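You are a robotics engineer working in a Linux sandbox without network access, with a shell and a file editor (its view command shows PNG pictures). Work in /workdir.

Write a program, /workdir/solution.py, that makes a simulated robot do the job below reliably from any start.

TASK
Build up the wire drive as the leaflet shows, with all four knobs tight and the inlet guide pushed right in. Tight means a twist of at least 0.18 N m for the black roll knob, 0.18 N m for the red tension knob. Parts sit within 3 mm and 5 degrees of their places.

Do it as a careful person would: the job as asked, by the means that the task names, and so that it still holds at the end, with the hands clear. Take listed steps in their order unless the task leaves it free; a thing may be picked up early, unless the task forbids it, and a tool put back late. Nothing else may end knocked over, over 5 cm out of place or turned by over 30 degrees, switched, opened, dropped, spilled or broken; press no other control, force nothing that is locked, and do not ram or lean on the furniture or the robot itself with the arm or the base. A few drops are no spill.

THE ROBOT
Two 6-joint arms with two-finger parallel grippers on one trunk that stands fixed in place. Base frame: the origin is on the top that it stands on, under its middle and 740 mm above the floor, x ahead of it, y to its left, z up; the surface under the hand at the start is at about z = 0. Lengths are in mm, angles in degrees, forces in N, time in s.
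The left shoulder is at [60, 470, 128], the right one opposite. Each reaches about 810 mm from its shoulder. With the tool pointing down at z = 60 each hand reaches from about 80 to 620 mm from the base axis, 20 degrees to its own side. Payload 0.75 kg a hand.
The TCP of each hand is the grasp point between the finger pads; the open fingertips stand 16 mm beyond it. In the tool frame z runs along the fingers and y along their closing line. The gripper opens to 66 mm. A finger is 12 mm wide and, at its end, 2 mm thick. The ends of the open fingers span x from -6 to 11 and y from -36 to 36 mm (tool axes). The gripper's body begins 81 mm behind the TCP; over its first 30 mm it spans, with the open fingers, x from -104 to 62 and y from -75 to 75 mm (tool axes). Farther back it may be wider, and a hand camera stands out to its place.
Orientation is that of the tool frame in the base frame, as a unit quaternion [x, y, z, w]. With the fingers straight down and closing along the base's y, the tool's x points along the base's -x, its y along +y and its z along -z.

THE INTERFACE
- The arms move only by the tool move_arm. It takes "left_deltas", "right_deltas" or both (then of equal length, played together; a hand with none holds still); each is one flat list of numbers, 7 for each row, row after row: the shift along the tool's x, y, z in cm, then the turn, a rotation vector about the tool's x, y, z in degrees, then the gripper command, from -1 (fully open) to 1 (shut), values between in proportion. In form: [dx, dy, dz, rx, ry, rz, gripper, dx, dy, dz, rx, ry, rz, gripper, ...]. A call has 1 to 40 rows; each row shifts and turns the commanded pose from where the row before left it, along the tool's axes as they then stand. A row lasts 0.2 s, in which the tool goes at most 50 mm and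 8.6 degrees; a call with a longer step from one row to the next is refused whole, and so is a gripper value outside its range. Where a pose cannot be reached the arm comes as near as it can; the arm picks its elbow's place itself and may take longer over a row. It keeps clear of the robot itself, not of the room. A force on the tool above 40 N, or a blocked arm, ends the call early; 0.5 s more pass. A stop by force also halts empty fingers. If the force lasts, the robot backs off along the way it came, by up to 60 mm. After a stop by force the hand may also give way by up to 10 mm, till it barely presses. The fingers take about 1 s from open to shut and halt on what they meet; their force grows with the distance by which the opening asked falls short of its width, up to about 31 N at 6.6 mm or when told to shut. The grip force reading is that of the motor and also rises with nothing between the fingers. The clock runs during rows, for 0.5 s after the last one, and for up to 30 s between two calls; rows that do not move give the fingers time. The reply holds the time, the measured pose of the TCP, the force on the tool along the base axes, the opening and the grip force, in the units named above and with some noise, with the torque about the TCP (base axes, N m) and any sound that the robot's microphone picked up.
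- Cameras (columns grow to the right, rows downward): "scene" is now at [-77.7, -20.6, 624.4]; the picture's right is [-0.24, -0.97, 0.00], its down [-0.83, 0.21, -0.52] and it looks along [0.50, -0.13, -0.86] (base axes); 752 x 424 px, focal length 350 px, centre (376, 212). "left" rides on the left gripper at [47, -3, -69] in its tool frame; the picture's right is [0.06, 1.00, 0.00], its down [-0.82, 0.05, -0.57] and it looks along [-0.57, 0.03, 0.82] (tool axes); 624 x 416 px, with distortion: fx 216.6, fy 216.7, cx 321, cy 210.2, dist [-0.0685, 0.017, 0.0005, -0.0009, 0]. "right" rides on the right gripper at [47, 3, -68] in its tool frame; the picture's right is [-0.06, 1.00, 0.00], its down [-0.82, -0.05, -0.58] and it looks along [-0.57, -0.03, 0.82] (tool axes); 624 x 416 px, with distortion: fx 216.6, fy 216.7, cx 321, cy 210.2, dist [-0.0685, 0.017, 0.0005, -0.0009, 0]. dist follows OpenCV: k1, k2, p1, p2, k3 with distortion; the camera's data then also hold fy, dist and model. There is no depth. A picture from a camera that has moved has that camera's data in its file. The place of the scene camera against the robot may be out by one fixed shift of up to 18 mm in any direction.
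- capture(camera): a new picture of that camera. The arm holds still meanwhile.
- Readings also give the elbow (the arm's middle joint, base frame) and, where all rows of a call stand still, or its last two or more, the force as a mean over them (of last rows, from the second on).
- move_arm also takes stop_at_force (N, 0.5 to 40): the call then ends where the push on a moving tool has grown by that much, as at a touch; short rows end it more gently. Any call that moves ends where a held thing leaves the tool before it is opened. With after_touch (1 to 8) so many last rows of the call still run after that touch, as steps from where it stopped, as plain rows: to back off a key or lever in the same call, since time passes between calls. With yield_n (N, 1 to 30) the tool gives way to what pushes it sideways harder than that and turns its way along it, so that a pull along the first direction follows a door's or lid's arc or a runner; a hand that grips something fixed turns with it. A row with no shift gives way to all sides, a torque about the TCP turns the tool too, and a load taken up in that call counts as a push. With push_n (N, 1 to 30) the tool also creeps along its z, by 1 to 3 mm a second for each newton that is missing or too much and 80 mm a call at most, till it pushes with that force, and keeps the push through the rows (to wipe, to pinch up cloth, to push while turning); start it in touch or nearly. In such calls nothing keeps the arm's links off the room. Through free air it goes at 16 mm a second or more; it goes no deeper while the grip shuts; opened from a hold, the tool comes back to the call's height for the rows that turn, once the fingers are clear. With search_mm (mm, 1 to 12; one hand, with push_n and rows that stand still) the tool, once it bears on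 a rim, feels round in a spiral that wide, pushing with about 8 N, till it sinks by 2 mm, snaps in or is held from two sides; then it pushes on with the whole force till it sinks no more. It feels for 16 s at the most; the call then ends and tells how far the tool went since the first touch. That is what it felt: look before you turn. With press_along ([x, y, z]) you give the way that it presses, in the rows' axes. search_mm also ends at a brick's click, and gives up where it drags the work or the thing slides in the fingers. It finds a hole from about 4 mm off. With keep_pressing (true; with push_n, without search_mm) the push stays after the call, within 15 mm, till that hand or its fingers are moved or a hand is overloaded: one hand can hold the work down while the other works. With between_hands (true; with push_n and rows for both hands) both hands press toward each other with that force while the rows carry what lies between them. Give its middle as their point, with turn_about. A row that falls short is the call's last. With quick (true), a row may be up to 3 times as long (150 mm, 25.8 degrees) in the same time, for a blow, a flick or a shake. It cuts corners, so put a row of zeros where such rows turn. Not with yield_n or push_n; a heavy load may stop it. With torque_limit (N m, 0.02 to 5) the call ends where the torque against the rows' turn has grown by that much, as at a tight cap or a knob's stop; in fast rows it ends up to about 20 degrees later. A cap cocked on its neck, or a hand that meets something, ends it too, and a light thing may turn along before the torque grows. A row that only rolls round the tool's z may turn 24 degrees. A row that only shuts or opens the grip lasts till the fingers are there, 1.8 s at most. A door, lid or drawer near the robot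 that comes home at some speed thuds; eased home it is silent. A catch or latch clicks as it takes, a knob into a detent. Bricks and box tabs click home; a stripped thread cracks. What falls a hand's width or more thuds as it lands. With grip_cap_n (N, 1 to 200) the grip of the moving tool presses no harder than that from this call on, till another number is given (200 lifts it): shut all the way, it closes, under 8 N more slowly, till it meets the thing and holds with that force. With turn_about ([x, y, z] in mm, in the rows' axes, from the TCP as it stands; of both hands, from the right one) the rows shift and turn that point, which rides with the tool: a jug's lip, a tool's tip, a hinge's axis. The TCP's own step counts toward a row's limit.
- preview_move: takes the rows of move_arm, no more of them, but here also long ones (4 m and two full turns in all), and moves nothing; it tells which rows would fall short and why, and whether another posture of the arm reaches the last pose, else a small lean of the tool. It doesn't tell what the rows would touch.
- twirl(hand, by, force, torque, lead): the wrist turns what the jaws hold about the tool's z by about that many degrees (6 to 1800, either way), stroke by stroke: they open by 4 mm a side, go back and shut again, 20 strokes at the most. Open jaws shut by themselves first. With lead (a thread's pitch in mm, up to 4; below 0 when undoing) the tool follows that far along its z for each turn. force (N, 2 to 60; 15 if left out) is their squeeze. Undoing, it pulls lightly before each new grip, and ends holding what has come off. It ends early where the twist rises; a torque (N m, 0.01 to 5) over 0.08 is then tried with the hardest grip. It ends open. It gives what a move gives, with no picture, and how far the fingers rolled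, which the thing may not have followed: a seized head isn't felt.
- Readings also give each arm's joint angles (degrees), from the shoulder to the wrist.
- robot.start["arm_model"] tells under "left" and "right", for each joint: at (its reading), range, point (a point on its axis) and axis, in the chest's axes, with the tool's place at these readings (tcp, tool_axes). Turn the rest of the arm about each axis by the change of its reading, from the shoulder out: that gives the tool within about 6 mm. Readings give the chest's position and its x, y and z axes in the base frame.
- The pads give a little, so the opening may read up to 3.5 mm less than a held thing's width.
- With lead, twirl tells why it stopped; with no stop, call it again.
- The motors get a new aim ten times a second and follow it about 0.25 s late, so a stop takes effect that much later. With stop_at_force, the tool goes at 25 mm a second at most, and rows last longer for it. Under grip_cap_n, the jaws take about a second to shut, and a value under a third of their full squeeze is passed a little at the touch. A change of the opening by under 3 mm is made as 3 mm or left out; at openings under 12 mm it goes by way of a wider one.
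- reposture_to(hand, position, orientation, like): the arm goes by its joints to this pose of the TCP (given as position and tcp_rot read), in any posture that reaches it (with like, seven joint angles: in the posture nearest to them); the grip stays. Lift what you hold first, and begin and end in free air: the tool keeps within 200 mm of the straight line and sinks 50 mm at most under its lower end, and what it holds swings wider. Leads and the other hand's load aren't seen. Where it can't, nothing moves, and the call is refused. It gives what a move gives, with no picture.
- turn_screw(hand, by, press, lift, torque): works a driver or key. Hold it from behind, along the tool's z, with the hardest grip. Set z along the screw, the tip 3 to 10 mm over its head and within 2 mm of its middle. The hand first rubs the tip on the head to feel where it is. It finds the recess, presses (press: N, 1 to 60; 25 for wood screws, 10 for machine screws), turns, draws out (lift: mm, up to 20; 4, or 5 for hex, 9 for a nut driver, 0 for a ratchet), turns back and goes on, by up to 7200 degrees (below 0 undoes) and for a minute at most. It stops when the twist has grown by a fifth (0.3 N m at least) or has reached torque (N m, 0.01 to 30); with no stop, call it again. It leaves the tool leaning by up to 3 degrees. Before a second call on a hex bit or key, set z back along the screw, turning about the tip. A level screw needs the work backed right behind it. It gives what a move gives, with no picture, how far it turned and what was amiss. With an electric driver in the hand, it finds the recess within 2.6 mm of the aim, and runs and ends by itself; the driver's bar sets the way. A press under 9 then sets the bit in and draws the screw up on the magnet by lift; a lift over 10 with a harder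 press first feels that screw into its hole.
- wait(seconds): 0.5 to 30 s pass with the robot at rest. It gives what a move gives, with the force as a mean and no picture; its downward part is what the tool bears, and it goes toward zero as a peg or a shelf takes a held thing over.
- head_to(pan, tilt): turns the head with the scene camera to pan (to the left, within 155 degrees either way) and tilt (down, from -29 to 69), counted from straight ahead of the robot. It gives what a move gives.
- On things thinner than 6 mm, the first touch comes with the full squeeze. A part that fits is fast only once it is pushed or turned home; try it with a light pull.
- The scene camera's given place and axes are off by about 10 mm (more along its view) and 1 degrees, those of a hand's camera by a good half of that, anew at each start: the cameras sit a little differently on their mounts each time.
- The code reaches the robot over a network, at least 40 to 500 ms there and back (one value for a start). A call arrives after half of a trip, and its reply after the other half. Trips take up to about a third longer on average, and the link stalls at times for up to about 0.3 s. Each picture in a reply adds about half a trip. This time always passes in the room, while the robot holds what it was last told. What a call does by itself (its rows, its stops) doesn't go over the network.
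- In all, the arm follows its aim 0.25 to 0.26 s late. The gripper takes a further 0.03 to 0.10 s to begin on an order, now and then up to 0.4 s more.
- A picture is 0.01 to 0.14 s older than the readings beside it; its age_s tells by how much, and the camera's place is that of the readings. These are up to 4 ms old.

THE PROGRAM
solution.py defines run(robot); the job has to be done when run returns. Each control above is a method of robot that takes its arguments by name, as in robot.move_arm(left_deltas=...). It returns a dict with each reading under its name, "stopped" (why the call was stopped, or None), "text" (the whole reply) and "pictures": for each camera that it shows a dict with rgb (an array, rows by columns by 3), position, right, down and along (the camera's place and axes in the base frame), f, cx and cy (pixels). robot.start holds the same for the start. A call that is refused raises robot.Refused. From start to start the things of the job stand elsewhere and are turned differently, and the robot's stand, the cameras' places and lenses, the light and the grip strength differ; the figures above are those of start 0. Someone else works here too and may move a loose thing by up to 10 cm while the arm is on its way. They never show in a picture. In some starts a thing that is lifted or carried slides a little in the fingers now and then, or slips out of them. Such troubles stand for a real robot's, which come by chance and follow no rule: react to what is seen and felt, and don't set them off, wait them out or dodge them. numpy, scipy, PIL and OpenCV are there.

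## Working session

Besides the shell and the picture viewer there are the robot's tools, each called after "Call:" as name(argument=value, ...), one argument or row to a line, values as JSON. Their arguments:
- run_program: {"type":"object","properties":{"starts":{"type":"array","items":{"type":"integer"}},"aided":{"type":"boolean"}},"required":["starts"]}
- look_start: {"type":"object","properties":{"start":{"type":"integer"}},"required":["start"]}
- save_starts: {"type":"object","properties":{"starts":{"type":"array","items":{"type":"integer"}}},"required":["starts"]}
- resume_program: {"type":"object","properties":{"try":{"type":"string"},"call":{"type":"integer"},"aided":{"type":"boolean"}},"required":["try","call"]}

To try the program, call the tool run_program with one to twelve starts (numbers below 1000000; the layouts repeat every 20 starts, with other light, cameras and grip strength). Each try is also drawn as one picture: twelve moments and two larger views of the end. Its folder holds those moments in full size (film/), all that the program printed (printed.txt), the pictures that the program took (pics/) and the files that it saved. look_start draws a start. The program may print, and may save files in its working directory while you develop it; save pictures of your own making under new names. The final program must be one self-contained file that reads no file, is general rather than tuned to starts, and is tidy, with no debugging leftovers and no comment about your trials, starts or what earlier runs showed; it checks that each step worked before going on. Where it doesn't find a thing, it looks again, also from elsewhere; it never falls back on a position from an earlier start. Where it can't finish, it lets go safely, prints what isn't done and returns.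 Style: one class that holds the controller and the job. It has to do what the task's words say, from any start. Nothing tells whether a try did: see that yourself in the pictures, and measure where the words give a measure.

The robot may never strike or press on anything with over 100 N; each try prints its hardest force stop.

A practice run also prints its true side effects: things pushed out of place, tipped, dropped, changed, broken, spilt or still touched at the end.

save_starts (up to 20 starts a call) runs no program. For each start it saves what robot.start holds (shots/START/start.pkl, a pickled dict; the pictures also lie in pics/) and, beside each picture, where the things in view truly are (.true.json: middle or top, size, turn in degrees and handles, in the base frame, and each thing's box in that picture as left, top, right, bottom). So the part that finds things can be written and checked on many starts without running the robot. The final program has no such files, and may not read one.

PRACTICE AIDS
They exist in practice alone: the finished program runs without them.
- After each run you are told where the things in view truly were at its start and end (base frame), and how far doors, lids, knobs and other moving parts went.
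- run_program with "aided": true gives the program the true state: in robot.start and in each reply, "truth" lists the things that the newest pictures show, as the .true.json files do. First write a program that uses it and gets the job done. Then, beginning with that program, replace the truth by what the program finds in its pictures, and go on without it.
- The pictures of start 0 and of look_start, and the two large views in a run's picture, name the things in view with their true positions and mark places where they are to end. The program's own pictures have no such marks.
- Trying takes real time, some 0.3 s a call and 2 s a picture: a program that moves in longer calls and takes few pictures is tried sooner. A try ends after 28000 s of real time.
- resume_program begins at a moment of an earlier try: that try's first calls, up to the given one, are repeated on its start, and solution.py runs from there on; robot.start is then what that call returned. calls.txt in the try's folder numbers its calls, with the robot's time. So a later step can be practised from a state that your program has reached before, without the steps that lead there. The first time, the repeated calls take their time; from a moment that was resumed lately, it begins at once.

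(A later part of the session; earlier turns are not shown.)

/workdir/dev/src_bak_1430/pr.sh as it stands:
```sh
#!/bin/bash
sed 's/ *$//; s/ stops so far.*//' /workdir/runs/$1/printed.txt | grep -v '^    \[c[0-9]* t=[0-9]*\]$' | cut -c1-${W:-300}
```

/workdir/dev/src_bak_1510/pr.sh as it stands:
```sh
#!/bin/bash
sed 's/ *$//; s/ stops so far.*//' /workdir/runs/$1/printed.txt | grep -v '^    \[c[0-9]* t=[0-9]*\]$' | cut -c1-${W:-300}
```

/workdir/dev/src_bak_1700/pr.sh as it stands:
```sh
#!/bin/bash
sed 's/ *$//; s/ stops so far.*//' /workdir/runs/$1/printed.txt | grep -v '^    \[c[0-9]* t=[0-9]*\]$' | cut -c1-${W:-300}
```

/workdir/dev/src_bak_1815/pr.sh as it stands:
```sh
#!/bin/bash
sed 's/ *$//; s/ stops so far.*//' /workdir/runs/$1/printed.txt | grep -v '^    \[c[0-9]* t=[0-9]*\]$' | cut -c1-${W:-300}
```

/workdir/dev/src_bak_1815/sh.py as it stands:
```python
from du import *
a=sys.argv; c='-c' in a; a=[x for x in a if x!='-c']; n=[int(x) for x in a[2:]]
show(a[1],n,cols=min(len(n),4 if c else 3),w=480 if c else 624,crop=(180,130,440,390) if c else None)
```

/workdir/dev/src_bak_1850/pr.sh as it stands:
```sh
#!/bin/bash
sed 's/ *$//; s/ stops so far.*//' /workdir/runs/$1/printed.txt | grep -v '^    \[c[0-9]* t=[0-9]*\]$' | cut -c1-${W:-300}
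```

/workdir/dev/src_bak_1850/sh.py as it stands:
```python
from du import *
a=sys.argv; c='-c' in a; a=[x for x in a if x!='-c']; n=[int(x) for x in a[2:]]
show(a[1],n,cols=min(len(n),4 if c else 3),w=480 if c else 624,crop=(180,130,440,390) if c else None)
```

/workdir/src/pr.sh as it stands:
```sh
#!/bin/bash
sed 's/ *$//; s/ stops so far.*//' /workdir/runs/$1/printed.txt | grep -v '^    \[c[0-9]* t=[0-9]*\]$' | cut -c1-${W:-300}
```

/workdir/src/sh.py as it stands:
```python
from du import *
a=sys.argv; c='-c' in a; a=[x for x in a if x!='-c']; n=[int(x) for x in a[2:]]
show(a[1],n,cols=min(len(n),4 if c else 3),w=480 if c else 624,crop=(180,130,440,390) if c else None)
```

Call:
run_program(
  starts=[160,161,162,163,164,165,166,167,168,169,170,186],
  aided=true,
)

```text
start 160: the program ran to its end; ended at 1120 s after 510 calls; force stops 0; side effects: none; picture: runs/035_start160/film.png
truly, at the start (base frame, mm): centre guide middle [194.0, 51.0, 17.0], turned -174.0 degrees; inlet guide middle [227.0, 163.0, 8.0], turned 127.0 degrees; drive gear middle [297.0, 121.0, 12.0], turned 83.0 degrees; blue feed roll middle [435.0, -188.0, 7.0], turned 120.0 degrees; pressure arm middle [340.0, -267.0, 14.0], turned 73.0 degrees; drive gear middle [402.0, 235.0, 12.0], turned -21.0 degrees; blue feed roll middle [448.0, -11.0, 7.0], turned 177.0 degrees; pressure arm middle [431.0, -351.0, 14.0], turned -103.0 degrees; black roll knob middle [175.0, -125.0, 10.0], turned -13.0 degrees; red tension knob middle [257.0, -285.0, 14.0], turned -173.0 degrees; black roll knob middle [331.0, -354.0, 10.0], turned -91.0 degrees; red tension knob middle [136.0, -279.0, 14.0], turned -172.0 degrees; wire drive leaflet middle [603.0, -126.0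, 133.0], turned -89.0 degrees
truly, at the end (base frame, mm): centre guide middle [250.0, -46.0, 67.0], turned -151.0 degrees; inlet guide middle [229.0, 164.0, 8.0], turned 132.0 degrees; drive gear middle [297.0, 121.0, 12.0], turned 83.0 degrees; blue feed roll middle [435.0, -188.0, 7.0], turned 120.0 degrees; pressure arm middle [340.0, -267.0, 14.0], turned 73.0 degrees; drive gear middle [402.0, 235.0, 12.0], turned -21.0 degrees; blue feed roll middle [448.0, -11.0, 7.0], turned 177.0 degrees; pressure arm middle [431.0, -351.0, 14.0], turned -103.0 degrees; black roll knob middle [175.0, -125.0, 10.0], turned -13.0 degrees; red tension knob middle [257.0, -285.0, 14.0], turned -173.0 degrees; black roll knob middle [331.0, -354.0, 10.0], turned -91.0 degrees; red tension knob middle [136.0, -279.0, 14.0], turned -172.0 degrees; wire drive leaflet middle [603.0, -126.0, 133.0], turned -89.0 degrees

start 161: the program ran to its end; ended at 876 s after 379 calls; force stops 0; side effects: none; picture: runs/035_start161/film.png
truly, at the start (base frame, mm): centre guide middle [122.0, 147.0, 17.0], turned 84.0 degrees; inlet guide middle [271.0, 155.0, 8.0], turned 75.0 degrees; drive gear middle [430.0, 232.0, 12.0], turned 82.0 degrees; blue feed roll middle [438.0, -136.0, 7.0], turned 7.0 degrees; pressure arm middle [573.0, -322.0, 14.0], turned -5.0 degrees; drive gear middle [442.0, 347.0, 12.0], turned 94.0 degrees; blue feed roll middle [357.0, 275.0, 7.0], turned 7.0 degrees; pressure arm middle [145.0, -169.0, 14.0], turned -109.0 degrees; black roll knob middle [241.0, -92.0, 10.0], turned -90.0 degrees; red tension knob middle [284.0, -243.0, 14.0], turned -93.0 degrees; black roll knob middle [356.0, -183.0, 10.0], turned -116.0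 degrees; red tension knob middle [382.0, -237.0, 14.0], turned -147.0 degrees; wire drive leaflet middle [604.0, 3.0, 133.0], turned -88.0 degrees
truly, at the end (base frame, mm): centre guide middle [355.0, -2.0, 65.0], turned 23.0 degrees; inlet guide middle [271.0, 155.0, 8.0], turned 75.0 degrees; drive gear middle [430.0, 232.0, 12.0], turned 82.0 degrees; blue feed roll middle [438.0, -136.0, 7.0], turned 7.0 degrees; pressure arm middle [573.0, -322.0, 14.0], turned -5.0 degrees; drive gear middle [442.0, 347.0, 12.0], turned 94.0 degrees; blue feed roll middle [357.0, 275.0, 7.0], turned 7.0 degrees; pressure arm middle [145.0, -169.0, 14.0], turned -109.0 degrees; black roll knob middle [241.0, -92.0, 10.0], turned -90.0 degrees; red tension knob middle [284.0, -243.0, 14.0], turned -93.0 degrees; black roll knob middle [356.0, -183.0, 10.0], turned -116.0 degrees; red tension knob middle [382.0, -237.0, 14.0], turned -147.0 degrees

start 162: the program ran to its end; ended at 2305 s after 1072 calls; force stops 0; side effects: none; picture: runs/035_start162/film.png
truly, at the start (base frame, mm): centre guide middle [213.0, -22.0, 17.0], turned 108.0 degrees; inlet guide middle [214.0, 82.0, 8.0], turned 124.0 degrees; drive gear middle [330.0, 205.0, 12.0], turned -8.0 degrees; blue feed roll middle [431.0, 134.0, 7.0], turned 83.0 degrees; pressure arm middle [223.0, -149.0, 14.0], turned -85.0 degrees; drive gear middle [446.0, 24.0, 12.0], turned -158.0 degrees; blue feed roll middle [155.0, -30.0, 7.0], turned -169.0 degrees; pressure arm middle [431.0, -336.0, 14.0], turned -4.0 degrees; black roll knob middle [341.0, -294.0, 10.0], turned -112.0 degrees; red tension knob middle [336.0, -229.0, 14.0], turned -55.0 degrees; black roll knob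 middle [295.0, -360.0, 10.0], turned -68.0 degrees; red tension knob middle [171.0, -287.0, 14.0], turned -62.0 degrees; wire drive leaflet middle [625.0, -95.0, 133.0], turned -96.0 degrees
truly, at the end (base frame, mm): centre guide middle [340.0, -100.0, 67.0], turned 90.0 degrees; inlet guide middle [340.0, -7.0, 69.0], turned -34.0 degrees; drive gear middle [320.0, -60.0, 64.0], turned -75.0 degrees; blue feed roll middle [320.0, -60.0, 69.0], turned 21.0 degrees; pressure arm middle [369.0, -140.0, 64.0], turned -90.0 degrees; drive gear middle [319.0, -140.0, 64.0], turned 173.0 degrees; blue feed roll middle [319.0, -140.0, 69.0], turned -126.0 degrees; pressure arm middle [368.0, -60.0, 64.0], turned -90.0 degrees; black roll knob middle [319.0, -60.0, 91.0], turned 142.0 degrees; red tension knob middle [384.0, -163.0, 92.0], turned 93.0 degrees; black roll knob middle [319.0, -140.0, 91.0], turned 174.0 degrees; red tension knob middle [384.0, -37.0, 92.0], turned -177.0 degrees

start 163: the program ran to its end; ended at 1208 s after 616 calls; force stops 0; side effects: none; picture: runs/035_start163/film.png
truly, at the start (base frame, mm): centre guide middle [183.0, 113.0, 17.0], turned -159.0 degrees; inlet guide middle [103.0, 204.0, 8.0], turned 72.0 degrees; drive gear middle [402.0, 74.0, 12.0], turned -111.0 degrees; blue feed roll middle [146.0, -31.0, 7.0], turned 65.0 degrees; pressure arm middle [407.0, -269.0, 14.0], turned -45.0 degrees; drive gear middle [319.0, 311.0, 12.0], turned 41.0 degrees; blue feed roll middle [261.0, 194.0, 7.0], turned 164.0 degrees; pressure arm middle [429.0, -145.0, 14.0], turned 147.0 degrees; black roll knob middle [318.0, -194.0, 10.0], turned 70.0 degrees; red tension knob middle [199.0,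 -236.0, 14.0], turned 60.0 degrees; black roll knob middle [279.0, -261.0, 10.0], turned 41.0 degrees; red tension knob middle [182.0, -297.0, 14.0], turned -66.0 degrees; wire drive leaflet middle [602.0, 2.0, 133.0], turned -88.0 degrees
truly, at the end (base frame, mm): centre guide middle [290.0, -50.0, 67.0], turned -89.0 degrees; inlet guide middle [103.0, 204.0, 8.0], turned 72.0 degrees; drive gear middle [270.0, -10.0, 64.0], turned 167.0 degrees; blue feed roll middle [269.0, -90.0, 69.0], turned -160.0 degrees; pressure arm middle [319.0, -10.0, 64.0], turned -90.0 degrees; drive gear middle [269.0, -90.0, 64.0], turned 62.0 degrees; blue feed roll middle [270.0, -10.0, 69.0], turned 63.0 degrees; pressure arm middle [319.0, -90.0, 64.0], turned -90.0 degrees; black roll knob middle [270.0, -90.0, 91.0], turned -150.0 degrees; red tension knob middle [334.0, 13.0, 92.0], turned -44.0 degrees; black roll knob middle [270.0, -10.0, 91.0], turned -57.0 degrees; red tension knob middle [491.0, 124.0, 14.0], turned 177.0 degrees

start 164: the program ran to its end; ended at 1847 s after 875 calls; force stops 0; side effects: none; picture: runs/035_start164/film.png
truly, at the start (base frame, mm): centre guide middle [101.0, 48.0, 17.0], turned -3.0 degrees; inlet guide middle [220.0, 134.0, 8.0], turned 86.0 degrees; drive gear middle [219.0, -42.0, 12.0], turned 134.0 degrees; blue feed roll middle [369.0, 114.0, 7.0], turned 60.0 degrees; pressure arm middle [181.0, -260.0, 14.0], turned 48.0 degrees; drive gear middle [446.0, -4.0, 12.0], turned 180.0 degrees; blue feed roll middle [484.0, 213.0, 7.0], turned -110.0 degrees; pressure arm middle [400.0, -428.0, 14.0], turned 66.0 degrees; black roll knob middle [368.0, -274.0, 10.0], turned 72.0 degrees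; red tension knob middle [255.0, -130.0, 14.0], turned 18.0 degrees; black roll knob middle [269.0, -227.0, 10.0], turned 74.0 degrees; red tension knob middle [228.0, -370.0, 14.0], turned -63.0 degrees; wire drive leaflet middle [636.0, -153.0, 133.0], turned -97.0 degrees
truly, at the end (base frame, mm): centre guide middle [340.0, -99.0, 67.0], turned 90.0 degrees; inlet guide middle [340.0, -7.0, 69.0], turned -49.0 degrees; drive gear middle [320.0, -60.0, 64.0], turned -140.0 degrees; blue feed roll middle [320.0, -59.0, 69.0], turned -4.0 degrees; pressure arm middle [368.0, -140.0, 64.0], turned -90.0 degrees; drive gear middle [319.0, -140.0, 64.0], turned -128.0 degrees; blue feed roll middle [319.0, -140.0, 69.0], turned -130.0 degrees; pressure arm middle [369.0, -59.0, 64.0], turned -91.0 degrees; black roll knob middle [320.0, -140.0, 91.0], turned 111.0 degrees; red tension knob middle [384.0, -37.0, 92.0], turned -97.0 degrees; black roll knob middle [320.0, -60.0, 91.0], turned -90.0 degrees; red tension knob middle [384.0, -163.0, 92.0], turned 161.0 degrees

start 165: the program ran to its end; ended at 1071 s after 886 calls; force stops 0; side effects: none; picture: runs/035_start165/film.png
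truly, at the start (base frame, mm): centre guide middle [167.0, 142.0, 17.0], turned 17.0 degrees; inlet guide middle [333.0, 146.0, 8.0], turned 112.0 degrees; drive gear middle [352.0, 336.0, 12.0], turned -158.0 degrees; blue feed roll middle [484.0, 63.0, 7.0], turned 157.0 degrees; pressure arm middle [200.0, -278.0, 14.0], turned 179.0 degrees; drive gear middle [218.0, -50.0, 12.0], turned 2.0 degrees; blue feed roll middle [152.0, 253.0, 7.0], turned 88.0 degrees; pressure arm middle [496.0, -388.0, 14.0], turned 115.0 degrees; black roll knob middle [380.0, -140.0, 10.0], turned 49.0 degrees; red tension knob middle [255.0, -105.0, 14.0], turned 1.0 degrees; black roll knob middle [349.0, -274.0, 10.0], turned 64.0 degrees; red tension knob middle [282.0, -195.0, 14.0], turned -40.0 degrees; wire drive leaflet middle [644.0, -41.0, 133.0], turned -96.0 degrees
truly, at the end (base frame, mm): centre guide middle [209.0, 104.0, 17.0], turned 134.0 degrees; inlet guide middle [333.0, 146.0, 8.0], turned 112.0 degrees; drive gear middle [352.0, 336.0, 12.0], turned -158.0 degrees; blue feed roll middle [484.0, 63.0, 7.0], turned 157.0 degrees; pressure arm middle [200.0, -278.0, 14.0], turned 179.0 degrees; drive gear middle [218.0, -50.0, 12.0], turned 2.0 degrees; blue feed roll middle [152.0, 253.0, 7.0], turned 88.0 degrees; pressure arm middle [496.0, -388.0, 14.0], turned 115.0 degrees; black roll knob middle [380.0, -140.0, 10.0], turned 49.0 degrees; red tension knob middle [255.0, -105.0, 14.0], turned 1.0 degrees; black roll knob middle [349.0, -274.0, 10.0], turned 64.0 degrees; red tension knob middle [282.0, -195.0, 14.0], turned -40.0 degrees

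start 166: the program ran to its end; ended at 1454 s after 757 calls; force stops 0; side effects: none; picture: runs/035_start166/film.png
truly, at the start (base frame, mm): centre guide middle [85.0, 68.0, 17.0], turned 70.0 degrees; inlet guide middle [98.0, 214.0, 8.0], turned 60.0 degrees; drive gear middle [231.0, 155.0, 12.0], turned -24.0 degrees; blue feed roll middle [364.0, -186.0, 7.0], turned 9.0 degrees; pressure arm middle [212.0, -401.0, 14.0], turned -112.0 degrees; drive gear middle [21.0, 114.0, 12.0], turned -134.0 degrees; blue feed roll middle [334.0, 59.0, 7.0], turned 36.0 degrees; pressure arm middle [438.0, -444.0, 14.0], turned 76.0 degrees; black roll knob middle [246.0, -210.0, 10.0], turned 171.0 degrees; red tension knob middle [75.0, -139.0, 14.0], turned -48.0 degrees; black roll knob middle [277.0, -270.0, 10.0], turned -167.0 degrees; red tension knob middle [152.0, -198.0, 14.0], turned -81.0 degrees; wire drive leaflet middle [536.0, -43.0, 133.0], turned -91.0 degrees
truly, at the end (base frame, mm): centre guide middle [240.0, -50.0, 67.0], turned 90.0 degrees; inlet guide middle [98.0, 214.0, 8.0], turned 60.0 degrees; drive gear middle [219.0, -10.0, 64.0], turned -103.0 degrees; blue feed roll middle [217.0, -90.0, 78.0], turned 33.0 degrees; pressure arm middle [212.0, -401.0, 14.0], turned -112.0 degrees; drive gear middle [219.0, -90.0, 64.0], turned -37.0 degrees; blue feed roll middle [220.0, -11.0, 69.0], turned -85.0 degrees; pressure arm middle [438.0, -444.0, 14.0], turned 76.0 degrees; black roll knob middle [246.0, -210.0, 10.0], turned 171.0 degrees; red tension knob middle [75.0, -139.0, 14.0], turned -48.0 degrees; black roll knob middle [277.0, -270.0, 10.0], turned -167.0 degrees; red tension knob middle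 [152.0, -198.0, 14.0], turned -81.0 degrees

start 167: the program ran to its end; ended at 2378 s after 1224 calls; force stops 0; side effects: none; picture: runs/035_start167/film.png
truly, at the start (base frame, mm): centre guide middle [313.0, 93.0, 17.0], turned 127.0 degrees; inlet guide middle [318.0, 159.0, 8.0], turned 68.0 degrees; drive gear middle [455.0, 58.0, 12.0], turned -74.0 degrees; blue feed roll middle [180.0, -63.0, 7.0], turned -103.0 degrees; pressure arm middle [512.0, -400.0, 14.0], turned -73.0 degrees; drive gear middle [414.0, 183.0, 12.0], turned 40.0 degrees; blue feed roll middle [149.0, 124.0, 7.0], turned 99.0 degrees; pressure arm middle [494.0, -37.0, 14.0], turned -90.0 degrees; black roll knob middle [466.0, -244.0, 10.0], turned -65.0 degrees; red tension knob middle [185.0, -140.0, 14.0], turned 110.0 degrees; black roll knob middle [342.0, -272.0, 10.0], turned 98.0 degrees; red tension knob middle [166.0, -358.0, 14.0], turned 81.0 degrees; wire drive leaflet middle [659.0, -16.0, 133.0], turned -90.0 degrees
truly, at the end (base frame, mm): centre guide middle [340.0, -100.0, 67.0], turned -88.0 degrees; inlet guide middle [340.0, -7.0, 69.0], turned -60.0 degrees; drive gear middle [320.0, -140.0, 64.0], turned -57.0 degrees; blue feed roll middle [320.0, -61.0, 69.0], turned -4.0 degrees; pressure arm middle [369.0, -60.0, 64.0], turned -89.0 degrees; drive gear middle [320.0, -60.0, 64.0], turned -19.0 degrees; blue feed roll middle [320.0, -140.0, 69.0], turned 57.0 degrees; pressure arm middle [369.0, -140.0, 64.0], turned -90.0 degrees; black roll knob middle [319.0, -140.0, 91.0], turned -179.0 degrees; red tension knob middle [384.0, -37.0, 92.0], turned -5.0 degrees; black roll knob middle [319.0, -60.0, 91.0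], turned -66.0 degrees; red tension knob middle [384.0, -163.0, 92.0], turned -113.0 degrees

start 168: the program ran to its end; ended at 1561 s after 750 calls; force stops 0; side effects: none; picture: runs/035_start168/film.png
truly, at the start (base frame, mm): centre guide middle [198.0, 32.0, 17.0], turned -58.0 degrees; inlet guide middle [275.0, 179.0, 8.0], turned 54.0 degrees; drive gear middle [174.0, 179.0, 12.0], turned -36.0 degrees; blue feed roll middle [311.0, 270.0, 7.0], turned -111.0 degrees; pressure arm middle [410.0, -293.0, 14.0], turned -24.0 degrees; drive gear middle [258.0, 369.0, 12.0], turned -165.0 degrees; blue feed roll middle [361.0, 355.0, 7.0], turned -144.0 degrees; pressure arm middle [442.0, -104.0, 14.0], turned 109.0 degrees; black roll knob middle [368.0, -166.0, 10.0], turned 165.0 degrees; red tension knob middle [252.0, -93.0, 14.0], turned 24.0 degrees; black roll knob middle [296.0, -231.0, 10.0], turned 178.0 degrees; red tension knob middle [192.0, -243.0, 14.0], turned -90.0 degrees
truly, at the end (base frame, mm): centre guide middle [340.0, 0.0, 67.0], turned -90.0 degrees; inlet guide middle [340.0, 93.0, 69.0], turned -30.0 degrees; drive gear middle [320.0, 40.0, 64.0], turned -134.0 degrees; blue feed roll middle [320.0, -40.0, 69.0], turned 163.0 degrees; pressure arm middle [369.0, 40.0, 64.0], turned -90.0 degrees; drive gear middle [320.0, -40.0, 64.0], turned 31.0 degrees; blue feed roll middle [320.0, 40.0, 69.0], turned 139.0 degrees; pressure arm middle [369.0, -39.0, 64.0], turned -90.0 degrees; black roll knob middle [320.0, -40.0, 91.0], turned -15.0 degrees; red tension knob middle [384.0, -63.0, 92.0], turned -102.0 degrees; black roll knob middle [319.0, 40.0, 91.0], turned -47.0 degrees;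 red tension knob middle [384.0, 63.0, 92.0], turned -65.0 degrees

start 169: the program ran to its end; ended at 1563 s after 789 calls; force stops 0; side effects: none; picture: runs/035_start169/film.png
truly, at the start (base frame, mm): centre guide middle [219.0, 286.0, 17.0], turned -37.0 degrees; inlet guide middle [288.0, 209.0, 8.0], turned 59.0 degrees; drive gear middle [343.0, 314.0, 12.0], turned -84.0 degrees; blue feed roll middle [177.0, 81.0, 7.0], turned -27.0 degrees; pressure arm middle [191.0, -127.0, 14.0], turned -37.0 degrees; drive gear middle [155.0, 346.0, 12.0], turned 5.0 degrees; blue feed roll middle [463.0, 146.0, 7.0], turned 92.0 degrees; pressure arm middle [567.0, -246.0, 14.0], turned 70.0 degrees; black roll knob middle [362.0, -151.0, 10.0], turned -107.0 degrees; red tension knob middle [303.0, -116.0, 14.0], turned -66.0 degrees; black roll knob middle [253.0, -259.0, 10.0], turned 82.0 degrees; red tension knob middle [162.0, -207.0, 14.0], turned -18.0 degrees; wire drive leaflet middle [656.0, 37.0, 133.0], turned -87.0 degrees
truly, at the end (base frame, mm): centre guide middle [340.0, 50.0, 67.0], turned -91.0 degrees; inlet guide middle [340.0, 144.0, 69.0], turned -12.0 degrees; drive gear middle [320.0, 90.0, 64.0], turned -170.0 degrees; blue feed roll middle [320.0, 91.0, 69.0], turned 88.0 degrees; pressure arm middle [369.0, 90.0, 64.0], turned -90.0 degrees; drive gear middle [320.0, 10.0, 64.0], turned 104.0 degrees; blue feed roll middle [320.0, 10.0, 69.0], turned 148.0 degrees; pressure arm middle [369.0, 10.0, 64.0], turned -89.0 degrees; black roll knob middle [319.0, 10.0, 91.0], turned 11.0 degrees; red tension knob middle [384.0, 113.0, 92.0], turned -6.0 degrees; black roll knob middle [319.0, 90.0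, 91.0], turned -142.0 degrees; red tension knob middle [384.0, -13.0, 92.0], turned -4.0 degrees

start 170: the program ran to its end; ended at 1018 s after 429 calls; force stops 0; side effects: none; picture: runs/035_start170/film.png
truly, at the start (base frame, mm): centre guide middle [128.0, 231.0, 17.0], turned 179.0 degrees; inlet guide middle [323.0, 297.0, 8.0], turned 126.0 degrees; drive gear middle [148.0, 69.0, 12.0], turned 154.0 degrees; blue feed roll middle [121.0, 339.0, 7.0], turned 32.0 degrees; pressure arm middle [96.0, -291.0, 14.0], turned 87.0 degrees; drive gear middle [391.0, 357.0, 12.0], turned 135.0 degrees; blue feed roll middle [188.0, 198.0, 7.0], turned 120.0 degrees; pressure arm middle [344.0, -352.0, 14.0], turned 8.0 degrees; black roll knob middle [161.0, -24.0, 10.0], turned -86.0 degrees; red tension knob middle [222.0, -154.0, 14.0], turned -124.0 degrees; black roll knob middle [158.0, -159.0, 10.0], turned -39.0 degrees; red tension knob middle [349.0, -146.0, 14.0], turned 28.0 degrees
truly, at the end (base frame, mm): centre guide middle [272.0, 66.0, 69.0], turned 94.0 degrees; inlet guide middle [323.0, 297.0, 8.0], turned 126.0 degrees; drive gear middle [148.0, 69.0, 12.0], turned 154.0 degrees; blue feed roll middle [121.0, 339.0, 7.0], turned 32.0 degrees; pressure arm middle [96.0, -291.0, 14.0], turned 87.0 degrees; drive gear middle [391.0, 357.0, 12.0], turned 135.0 degrees; blue feed roll middle [188.0, 198.0, 7.0], turned 120.0 degrees; pressure arm middle [344.0, -352.0, 14.0], turned 8.0 degrees; black roll knob middle [161.0, -24.0, 10.0], turned -86.0 degrees; red tension knob middle [222.0, -154.0, 14.0], turned -124.0 degrees; black roll knob middle [158.0, -159.0, 10.0], turned -39.0 degrees; red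 tension knob middle [349.0, -146.0, 14.0], turned 28.0 degrees; wire drive leaflet middle [596.0, 155.0, 133.0], turned -85.0 degrees

start 186: the program ran to its end; ended at 1898 s after 785 calls; force stops 0; side effects: none; picture: runs/035_start186/film.png
truly, at the start (base frame, mm): centre guide middle [85.0, 68.0, 17.0], turned 70.0 degrees; inlet guide middle [98.0, 214.0, 8.0], turned 60.0 degrees; drive gear middle [231.0, 155.0, 12.0], turned -24.0 degrees; blue feed roll middle [364.0, -186.0, 7.0], turned 9.0 degrees; pressure arm middle [212.0, -401.0, 14.0], turned -112.0 degrees; drive gear middle [21.0, 114.0, 12.0], turned -134.0 degrees; blue feed roll middle [334.0, 59.0, 7.0], turned 36.0 degrees; pressure arm middle [438.0, -444.0, 14.0], turned 76.0 degrees; black roll knob middle [246.0, -210.0, 10.0], turned 171.0 degrees; red tension knob middle [75.0, -139.0, 14.0], turned -48.0 degrees; black roll knob middle [277.0, -270.0, 10.0], turned -167.0 degrees; red tension knob middle [152.0, -198.0, 14.0], turned -81.0 degrees; wire drive leaflet middle [536.0, -43.0, 133.0], turned -91.0 degrees
truly, at the end (base frame, mm): centre guide middle [240.0, -50.0, 67.0], turned -90.0 degrees; inlet guide middle [98.0, 214.0, 8.0], turned 60.0 degrees; drive gear middle [220.0, -10.0, 64.0], turned -108.0 degrees; blue feed roll middle [220.0, -10.0, 69.0], turned 86.0 degrees; pressure arm middle [212.0, -401.0, 14.0], turned -112.0 degrees; drive gear middle [220.0, -90.0, 64.0], turned 65.0 degrees; blue feed roll middle [220.0, -90.0, 69.0], turned 84.0 degrees; pressure arm middle [438.0, -444.0, 14.0], turned 76.0 degrees; black roll knob middle [220.0, -10.0, 91.0], turned -20.0 degrees; red tension knob middle [75.0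, -139.0, 14.0], turned -48.0 degrees; black roll knob middle [300.0, -110.0, 65.0], turned -50.0 degrees; red tension knob middle [152.0, -198.0, 14.0], turned -81.0 degrees
```

```bash
cd /workdir/src; for r in /workdir/runs/035_*; do r=$(basename $r); echo "=== $r"; W=130 ./pr.sh $r | grep -E "INJECTED|^[a-z]+ ?[a-z]*: |plan .*(leaning)|no plan|Not fitted|is built|Traceback|KeyError|== STEP" | grep -v "has left the tool" | sed 's/== STEP/S/; s/ \[.*t=/ t=/' | awk '/ S /{s=$0; next} {if(s){print s; s=""}; print}' | sed 's/ cost .*//' | uniq -c | sed 's/^ *1 //' | cut -c1-110; done
```

```text
=== 035_start160
  #22 S centre guide t=132
INJECTED centre guide [-96. 151.  43.] tilt 12 c84
centre guide: the part is not in the fingers
  #26 plan left centre guide leaning by 180 about 0
INJECTED centre guide leaning by 180 about 0 [-99. 161.  43.] tilt 40 c116
  #29 plan left centre guide leaning by 90 about 0
  #30 plan left centre guide leaning by 90 about 0
  #33 plan left centre guide leaning by 180 about 0
INJECTED centre guide leaning by 180 about 0 [ -8. 166.  97.] tilt 38 c175
  #35 plan left centre guide leaning by 90 about 0
  #38 plan left centre guide leaning by 90 about 0
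INJECTED centre guide leaning by 90 about 0 [-45. 194.  97.] tilt 36 c221
  #40 plan left centre guide leaning by 90 about 90
INJECTED centre guide [-18.  65. 136.] tilt 0 c253
  #66 no plan
  #84 no plan
  #102 no plan
  #120 no plan
Not fitted: centre guide, gear, gear, feed roll, feed roll, black knob, black knob, pressure arm, pressure arm
=== 035_start161
  #23 S centre guide t=142
INJECTED centre guide [-219.  145.   43.] tilt 12 c90
centre guide: the part is not in the fingers
  #26 plan left centre guide leaning by 90 about 90
INJECTED centre guide [ -1.   2. 134.] tilt 12 c122
  #52 no plan
  #70 no plan
  #88 no plan
  #106 no plan
Not fitted: centre guide, gear, gear, feed roll, feed roll, black knob, black knob, pressure arm, pressure arm
=== 035_start162
  #21 S centre guide t=136
INJECTED centre guide [ 2. -1. 98.] tilt 1 c86
centre guide: the part sits badly in the fingers
INJECTED centre guide [-86.  34. 135.] tilt 1 c116
  #30 plan right centre guide leaning by 90 about 90
  #31 plan right centre guide leaning by 90 about 90
  #33 plan right centre guide leaning by 90 about 90
  #34 plan right centre guide leaning by 90 about 90
INJECTED centre guide leaning by 90 about 90 [-125.   27.   58.] tilt 3 c162
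  #36 plan right centre guide leaning by 90 about 90
  #38 plan right centre guide leaning by 180 about 0
  #39 plan right centre guide leaning by 180 about 0
INJECTED centre guide leaning by 180 about 0 [-123.   37.   49.] tilt 39 c203
INJECTED pressure arm [-115.   71.   99.] tilt 12 c247
  #52 no plan
  #53 plan right centre guide leaning by 90 about 90
  #54 plan right centre guide leaning by 90 about 90
  #57 plan right centre guide leaning by 90 about 90
  #58 plan left centre guide leaning by 180 about 0
  #61 plan right centre guide leaning by 90 about 90
  #64 plan left centre guide leaning by 90 about 90
  #67 plan left centre guide leaning by 180 about 0
  #69 plan left centre guide leaning by 180 about 0
  #72 plan left centre guide leaning by 90 about 0
  #76 plan left centre guide leaning by 180 about 0
  #130 S pressure arm t=1744
pressure arm: it does not show how the part sits in the fingers
  #137 plan right pressure arm leaning by 171 about 0
  #140 plan left pressure arm leaning by 171 about 0
  #144 plan right pressure arm leaning by 90 about 0
  #163 S inlet guide t=2209
The drive is built.
=== 035_start163
  #48 S feed roll t=396
feed roll: the part is not in the fingers
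  #85 S pressure arm t=836
INJECTED pressure arm [ 94. -64. 138.] tilt 0 c459
  #99 S red knob t=1011
INJECTED red knob [ 42. -62. 131.] tilt 0 c550
  #107 no plan
  #108 no plan
  #117 no plan
  #118 no plan
Not fitted: red knob, inlet guide.
=== 035_start164
  #22 S centre guide t=136
INJECTED centre guide [ -0.   2. 111.] tilt 25 c110
centre guide: it does not show how the part sits in the fingers
  #34 plan right centre guide leaning by 180 about 0
  #48 S gear t=430
INJECTED gear [ 75.  56. 138.] tilt 23 c238
  #51 plan right gear leaning by 25 about 0
  #78 S black knob t=778
INJECTED black knob [-21. -40. 116.] tilt 0 c428
black knob: the part is not in the fingers
  #83 plan right black knob leaning by 90 about 0
  #85 plan right black knob leaning by 90 about 0
  #86 plan left black knob leaning by 90 about 0
INJECTED black knob [-77.  42. 108.] tilt 0 c499
  #94 plan right black knob leaning by 180 about 0
INJECTED black knob leaning by 180 about 0 [-110.   33.   35.] tilt 33 c529
black knob: the part is not in the fingers
  #99 plan left black knob leaning by 180 about 0
  #102 plan right black knob leaning by 90 about 0
  #144 S inlet guide t=1750
The drive is built.
=== 035_start165
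  #23 S centre guide t=134
INJECTED centre guide [-170.  142.   44.] tilt 0 c93
centre guide: the part is not in the fingers
INJECTED centre guide [-127.  106.  133.] tilt 0 c118
  #29 plan left centre guide leaning by 90 about 0
  #30 plan left centre guide leaning by 90 about 0
  #33 plan left centre guide leaning by 90 about 0
  #36 plan left centre guide leaning by 180 about 0
INJECTED centre guide leaning by 180 about 0 [-114.  101.  131.] tilt 38 c196
INJECTED centre guide [-149.   98.   35.] tilt 0 c218
centre guide: the part sits badly in the fingers
INJECTED centre guide [-151.   97.  121.] tilt 0 c247
  #45 plan left centre guide leaning by 180 about 0
  #49 plan left centre guide leaning by 180 about 0
  #52 plan left centre guide leaning by 90 about 0
  #55 plan left centre guide leaning by 90 about 90
centre guide: the fingers met something on their way down
  #56 no plan
  #58 plan left centre guide leaning by 180 about 0
  #61 no plan
  #67 no plan
  #68 no plan
Not fitted: centre guide, gear, gear, feed roll, feed roll, black knob, black knob, pressure arm, pressure arm
=== 035_start166
  #26 S centre guide t=172
INJECTED centre guide [136.  62. 132.] tilt 33 c102
  #32 no plan
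  #34 no plan
  #44 plan left centre guide leaning by 90 about 0
  #45 plan left centre guide leaning by 90 about 0
INJECTED centre guide [124.  71. 121.] tilt 12 c241
INJECTED centre guide [116.  63. 135.] tilt 1 c264
  #55 plan right centre guide leaning by 180 about 0
  #80 S feed roll t=803
feed roll: row 1 steps farther than a row can; nothing moved
  #92 S feed roll t=928
INJECTED feed roll [-21. -41. 115.] tilt 12 c502
feed roll: the part is not in the fingers
  #118 no plan
  #136 no plan
  #154 no plan
  #172 no plan
Not fitted: feed roll, black knob, black knob, pressure arm, pressure arm, red knob, red knob, inlet guide.
=== 035_start167
  #22 S centre guide t=123
centre guide: the part sits badly in the fingers
  #26 plan left centre guide leaning by 180 about 0
  #29 plan left centre guide leaning by 90 about 0
  #33 plan left centre guide leaning by 180 about 0
INJECTED centre guide leaning by 180 about 0 [-101.  120.   96.] tilt 38 c162
  #35 plan left centre guide leaning by 90 about 0
  #40 plan left centre guide leaning by 90 about 0
  #41 plan right centre guide leaning by 90 about 0
  #45 no plan
  #46 plan left centre guide leaning by 90 about 0
  #47 no plan
  #56 no plan
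  #57 plan left centre guide leaning by 90 about 0
  #59 plan left centre guide leaning by 90 about 0
INJECTED centre guide leaning by 90 about 0 [-101.   71.   40.] tilt 8 c307
centre guide: the part is not in the fingers
  #62 plan left centre guide leaning by 90 about 0
INJECTED centre guide leaning by 90 about 0 [-108.   80.   43.] tilt 7 c334
  #64 plan right centre guide leaning by 90 about 0
  #68 plan right centre guide leaning by 90 about 90
INJECTED centre guide [-120.   -9.  136.] tilt 0 c388
  #72 plan right centre guide leaning by 180 about 0
  #73 plan right centre guide leaning by 180 about 0
  #75 plan right centre guide leaning by 180 about 0
  #76 plan right centre guide leaning by 180 about 0
  #78 plan right centre guide leaning by 90 about 90
  #79 plan right centre guide leaning by 90 about 90
  #81 plan right centre guide leaning by 180 about 0
  #82 plan right centre guide leaning by 180 about 0
  #84 plan right centre guide leaning by 180 about 0
INJECTED centre guide [-112.  -16.  136.] tilt 1 c492
  #88 plan right centre guide leaning by 90 about 0
  #91 plan right centre guide leaning by 90 about 0
  #94 plan left centre guide leaning by 90 about 0
  #97 plan left centre guide leaning by 90 about 90
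  #100 plan left centre guide leaning by 90 about 90
  #102 plan right centre guide leaning by 90 about 90
  #104 plan left centre guide leaning by 90 about 90
  #107 plan left centre guide leaning by 180 about 0
  #109 plan left centre guide leaning by 90 about 90
centre guide: the part is cocked on its seat
  #119 plan right centre guide leaning by 90 about 90
  #122 plan left centre guide leaning by 180 about 0
  #195 S inlet guide t=2291
The drive is built.
=== 035_start168
  #23 S centre guide t=143
INJECTED centre guide [-140.   32.  137.] tilt 0 c90
  #26 plan left centre guide leaning by 90 about 0
  #27 plan left centre guide leaning by 90 about 0
  #28 plan left centre guide leaning by 90 about 0
INJECTED centre guide leaning by 90 about 0 [-135.   40.   45.] tilt 39 c123
centre guide: row 7 steps farther than a row can; nothing moved
  #30 plan left centre guide leaning by 90 about 0
INJECTED centre guide [-135.   99.  123.] tilt 0 c171
  #36 plan left centre guide leaning by 90 about 90
  #37 plan left centre guide leaning by 90 about 90
INJECTED centre guide leaning by 90 about 90 [-151.   89.   32.] tilt 8 c198
  #40 plan right centre guide leaning by 90 about 90
INJECTED centre guide leaning by 90 about 90 [-118.  -14.   31.] tilt 41 c227
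  #87 S pressure arm t=1034
pressure arm: a pose is out of reach of the right arm
  #124 S inlet guide t=1476
The drive is built.
=== 035_start169
  #23 S centre guide t=140
INJECTED centre guide [-120.  241.  136.] tilt 0 c91
  #26 plan left centre guide leaning by 180 about 0
  #68 S black knob t=658
INJECTED black knob [  -5. -101.  136.] tilt 0 c360
  #71 plan right black knob leaning by 140 about 0
  #101 S red knob t=1107
INJECTED red knob [-122.  -46.   63.] tilt 0 c590
  #111 S red knob t=1276
  #111 plan left red knob leaning by 90 about 0
  #114 plan right red knob leaning by 90 about 0
  #123 S inlet guide t=1469
The drive is built.
=== 035_start170
  #23 S centre guide t=160
INJECTED centre guide [-45.  50. 135.] tilt 9 c91
  #26 plan left centre guide leaning by 180 about 0
INJECTED centre guide leaning by 180 about 0 [-170.  116.  135.] tilt 33 c113
  #28 plan left centre guide leaning by 90 about 0
  #32 plan left centre guide leaning by 180 about 0
INJECTED centre guide [ 35.  14. 134.] tilt 0 c172
  #58 no plan
  #76 no plan
  #94 no plan
  #112 no plan
Not fitted: centre guide, gear, gear, feed roll, feed roll, black knob, black knob, pressure arm, pressure arm
=== 035_start186
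  #40 S gear t=335
INJECTED gear [-41.  35. 136.] tilt 10 c216
  #69 S black knob t=671
INJECTED black knob [ -9. -75. 134.] tilt 0 c371
  #77 plan right black knob leaning by 42 about 0
  #87 plan left black knob leaning by 90 about 0
  #97 plan right black knob leaning by 42 about 0
  #107 plan left black knob leaning by 42 about 0
  #109 plan right black knob leaning by 42 about 0
  #119 plan left black knob leaning by 90 about 0
  #121 plan right black knob leaning by 42 about 0
  #131 plan left black knob leaning by 90 about 0
  #133 plan left black knob leaning by 90 about 0
  #134 plan right black knob leaning by 42 about 0
  #144 plan left black knob leaning by 90 about 0
  #154 plan left black knob leaning by 90 about 0
  #156 plan left black knob leaning by 90 about 0
  #157 plan right black knob leaning by 42 about 0
  #167 plan left black knob leaning by 90 about 0
  #169 plan left black knob leaning by 90 about 0
  #170 plan right black knob leaning by 42 about 0
Not fitted: black knob, pressure arm, pressure arm, red knob, red knob, inlet guide.
```

```bash
cd /workdir/src; W=200 ./pr.sh 035_start166 | grep -B12 -A8 "steps farther"; echo ......; W=200 ./pr.sh 035_start168 | grep -B10 -A6 -E "steps farther|out of reach"; echo .....;  W=200 ./pr.sh 034_start185 | grep -B10 -A6 -E "out of reach"
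```

```text
  #78 lined [-0.4  -1.18 31.64 -0.02 -0.12 -0.32] 1.2
  #78 lined [-0.49  0.15 31.63 -0.01 -0.03  0.26] 0.5
    [c397 t=796] row 2 (left hand): SANK the left: [-0.7, 1.0, -23.9]
  #79 held gear share 0.54 [-0.21 -0.07  0.1  -0.11  0.87  0.04] w 20.8
  #79 pressed [0.04 0.39 0.29 0.2  0.61 0.44] [-0.2, -1.3, 2.5]
  #80 seated 0.9 share 0.70
  #80 == STEP feed roll [-20.5  40.   63. ] t=803
  #80 plan right feed roll cost 1.8 fit tilt 12 [ 361.11 -189.61   20.32] [216.09 -10.33  83.19]
  #81 loose [('feed roll', array([ 361.74, -185.51,    0.65]), 0, 0.87)]
  #81 at grasp [-0.4   0.37 -2.44 -0.04 -0.09 -0.22]
  #82 held feed roll share 0.92 [ 0.58  0.04 -0.24  0.1  -1.25 -0.05] w 39.4
    [c422 t=828] row 5 (right hand): the held thing left the tool
feed roll: row 1 steps farther than a row can; nothing moved
  #82 SETBACK
  #83 survey {'feed roll'} [('pressur', 225.0, -393.0, 0.77), ('pressur', 411.0, -423.0, 0.77), ('inlet g', 103.0, 211.0, 0.8), ('red kno', 78.0, -136.0, 0.72), ('red kno', 152.0, -192.0, 0.71), ('bla
  #84 survey left 400 330 {'feed roll'} 8
  #85 survey left 430 120 {'feed roll'} 8
  #86 survey left 220 60 set() 9
  #86 plan left feed roll cost 1.8 fit tilt 12 [300.24 198.58  19.92] [216.09 -10.12  83.19]
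  #87 loose [('feed roll', array([301.63, 198.79,   0.42]), 0, 0.91)]
  #87 at grasp [-0.4  -0.53 -0.31  0.19 -0.1  -0.16]
......
  #25 SETBACK
  #26 survey set() [('pressur', 412.0, -280.0, 0.9), ('pressur', 425.0, -108.0, 0.6), ('gear', 172.0, 188.0, 0.87), ('gear', 258.0, 376.0, 0.84), ('centre ', 204.0, 42.0, 0.82), ('black k', 290.0, -22
  #26 plan left centre guide leaning by 90 about 0 cost 0.7 STAGE tilt 41 [201.46  47.39  20.47] [204.51 111.14  25.27]
  #27 loose [('centre guide leaning by 90 about 0', array([207.05,  39.2 ,   1.14]), -64, 0.64)]
  #27 plan left centre guide leaning by 90 about 0 cost 5.0 STAGE tilt 9 [207.57  37.84  22.52] [363.29 180.    21.36]
  #28 loose [('centre guide leaning by 90 about 0', array([206.2 ,  39.9 ,  -0.41]), 116, 0.74)]
  #28 plan left centre guide leaning by 90 about 0 cost 1.4 STAGE tilt 39 [204.34  44.39  20.13] [204.51 111.14  25.27]
  #29 loose [('centre guide leaning by 90 about 0', array([206.51,  39.54,   0.85]), 116, 0.65)]
  #29 at grasp [-0.35  0.48  0.24 -0.11  0.13  0.14]
INJECTED centre guide leaning by 90 about 0 [-135.   40.   45.] tilt 39 c123
centre guide: row 7 steps farther than a row can; nothing moved
  #29 SETBACK
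  #30 survey set() [('pressur', 412.0, -280.0, 0.9), ('pressur', 425.0, -108.0, 0.6), ('gear', 172.0, 188.0, 0.86), ('gear', 258.0, 376.0, 0.85), ('centre ', 203.0, 35.0, 0.79), ('black k', 290.0, -22
  #30 plan left centre guide leaning by 90 about 0 cost 0.0 STAGE tilt 40 [202.93  39.57  20.82] [204.51 111.14  25.27]
  #31 loose [('centre guide leaning by 90 about 0', array([205.84,  31.52,   0.15]), 92, 0.71)]
  #31 at grasp [-0.23  0.05  0.27 -0.5  -0.16 -0.08]
  #32 held centre guide leaning by 90 about 0 share 0.68 [-1.72  0.12  0.6  -0.06  0.76  0.96] w 33.1
--
  #93 held pressure arm share 0.91 [-0.25  0.01 -0.02 -0.03  1.24  0.12] w 23.6
  #93 drive right share 0.73 wide 0.74 [-0.01 -0.16  0.   -0.01  0.02  0.04]
  #94 held pressure arm share 0.85 [ 0.37 -0.01 -0.29 -0.08  0.08 -0.04] w 23.6
  #94 drive right share 0.68 wide 0.70 [ 0.   -0.01 -0.05  0.02  0.04  0.06]
  #94 lined [-0.1   0.63 33.43  0.1   0.09  0.09] 0.6
    [c536 t=1112] row 2 (right hand): SANK the right: [-1.0, -4.5, -10.3]
  #95 held pressure arm share 0.95 [ 1.52  0.   -0.28 -0.07 -8.58 -0.13] w 23.6
  #95 pressed [ 0.16 -0.87 25.41 10.38 -1.38 -0.51] [5.1, 7.8, 7.1]
  #96 held pressure arm share 0.95 [-0.51 -0.04  0.42  0.05  1.11  0.16] w 23.6
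  #96 drive right share 0.72 wide 0.73 [ 0.02 -0.24 -0.08  0.01 -0.01  0.01]
pressure arm: a pose is out of reach of the right arm
  #96 SETBACK
  #97 held pressure arm share 0.96 [-0.05 -0.03 -0.18 -0.1   0.17 -0.12] w 23.6
  #97 set down [218.33  21.39   7.48  13.01  -0.02  -0.17] [-0.1, -1.1, 5.1]
  #98 loose [('pressure arm', array([219.45,  16.54,   0.09]), -1, 0.6)]
  #98 plan left pressure arm cost 4.8 fit tilt 0 [219.15 -14.85  21.59] [382.81  15.27  70.31]
  #99 loose [('pressure arm', array([219.67,  15.2 ,   0.31]), 0, 0.65)]
.....
  #83 lined [ 0.43 -1.03 30.59  0.11  0.16  0.15] 1.1
  #83 lined [ 0.27 -1.71 28.84 -0.06  0.16  0.08] 1.7
  #83 lined [-0.12  1.92 36.25  0.13 -0.17 -0.2 ] 1.9
  #83 lined [ 0.67  1.97 32.67  0.29  0.01 -0.06] 2.1
  #83 lined [-0.25 -1.75 29.83 -0.21 -0.2   0.28] 1.8
  #83 lined [-0.25  0.92 32.55  0.19 -0.11  0.34] 1.0
    [c477 t=845] row 2 (right hand): SANK the right: [-0.5, -4.0, -11.5]
  #84 held pressure arm share 0.90 [  1.79  -0.04   0.33   0.05 -13.06   0.03] w 23.8
  #84 pressed [-0.25 -0.41 26.29 14.01 -0.52  0.66] [0.1, 0.4, 1.9]
  #85 held pressure arm share 0.93 [-0.06 -0.01 -0.36  0.2   0.4  -0.  ] w 23.8
pressure arm: a pose is out of reach of the right arm
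  #85 SETBACK
  #86 held pressure arm share 0.97 [ 0.2  -0.07  0.29  0.01 -0.39 -0.06] w 23.8
    [c488 t=859] row 3 (right hand): the held thing left the tool
    [c489 t=862] row 15 (right hand): the force on the tool changed by as much as was asked; the commanded pose now lies on the row's line, as far along as the tool got
  #86 set down [214.83  14.35  23.39  13.58  -4.88 -45.4 ] [-0.3, -1.4, 1.4]
  #87 loose [('pressure arm', array([212.24,  20.92,   0.29]), -33, 0.7)]
```

```bash
cd /workdir/src; W=330 ./pr.sh 035_start163 | tail -42;  python sh.py 035_start163 106 108 109 110 114 115
```

```text
  #97 held red knob share 0.82 [ 0.05  0.01  0.04  0.02  0.03 -0.  ] w 25.9
  #98 held red knob share 0.85 [ 0.01 -0.03 -0.05  0.01 -0.01  0.  ] w 25.9
  #98 lined [-0.86 -0.78 11.58 -0.14 -0.06  0.35] 1.2
  #98 lined [ 0.09  0.68 12.25  0.01  0.01  0.08] 0.7
  #99 held red knob share 0.84 [ 0.38 -0.01  0.07 -0.12 -0.12  0.  ] w 25.9
  #99 pressed [-0.72  0.06  8.09 -0.03  0.43 -0.11] [3.4, 8.4, 4.3]
  #99 pulled 0.1 [2.5, 4.3, -4.3]
  #99 == STEP red knob [ 44. -63.  72.] t=1011
  #99 plan right red knob cost 0.9 fit tilt 0 [ 187.01 -297.13   25.62] [ 342.46 -115.14   96.82]
  #100 loose [('red knob', array([ 185.9 , -297.77,    0.09]), 0, 0.72)]
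  #100 at grasp [-0.24  0.14 -1.66  0.03 -0.33  0.19]
  #101 held red knob share 0.79 [-0.6   0.05  0.65  0.08  0.12  0.01] w 25.8
INJECTED red knob [ 42. -62. 131.] tilt 0 c550
red knob: stopped in row 0: it has left the tool
  #101 SETBACK
  #102 survey set() [('inlet g', 117.0, 203.0, 0.83), ('red kno', 489.0, 117.0, 0.34)]
  #102 plan right red knob cost 18.0 STAGE tilt 41 [483.19 111.51  26.06] [ 355.87 -207.15   25.96]
  #103 loose []
  #104 survey set() [('inlet g', 117.0, 203.0, 0.84), ('red kno', 489.0, 117.0, 0.32)]
  #104 plan right red knob cost 19.2 STAGE tilt 41 [483.15 111.48  26.06] [ 355.87 -207.15   25.96]
  #105 loose []
  #106 survey set() [('inlet g', 117.0, 203.0, 0.83), ('red kno', 489.0, 117.0, 0.33)]
  #106 plan right red knob cost 21.5 STAGE tilt 40 [482.47 105.82  21.79] [ 226.61 -211.44   21.67]
  #107 loose [('red knob leaning by 90 about 0', array([501.9 , 120.61,  -0.24]), 87, 0.53)]
  #107 no plan
  #108 survey set() [('inlet g', 117.0, 204.0, 0.84), ('red kno', 502.0, 121.0, 0.53)]
  #108 no plan
  #109 survey set() [('inlet g', 117.0, 204.0, 0.82), ('red kno', 502.0, 121.0, 0.53)]
  #110 survey left 400 330 set() 2
  #111 survey left 430 120 set() 2
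  #112 survey left 220 60 set() 2
  #113 survey left 130 200 set() 2
  #114 survey right 400 330 set() 2
  #115 survey right 430 120 set() 2
  #116 survey right 220 60 set() 2
  #117 survey right 130 200 set() 2
  #117 no plan
  #118 survey set() [('inlet g', 117.0, 204.0, 0.83), ('red kno', 502.0, 121.0, 0.53)]
  #118 no plan
Stopped: the red knob could not be fitted.
Not fitted: red knob, inlet guide.
END
```

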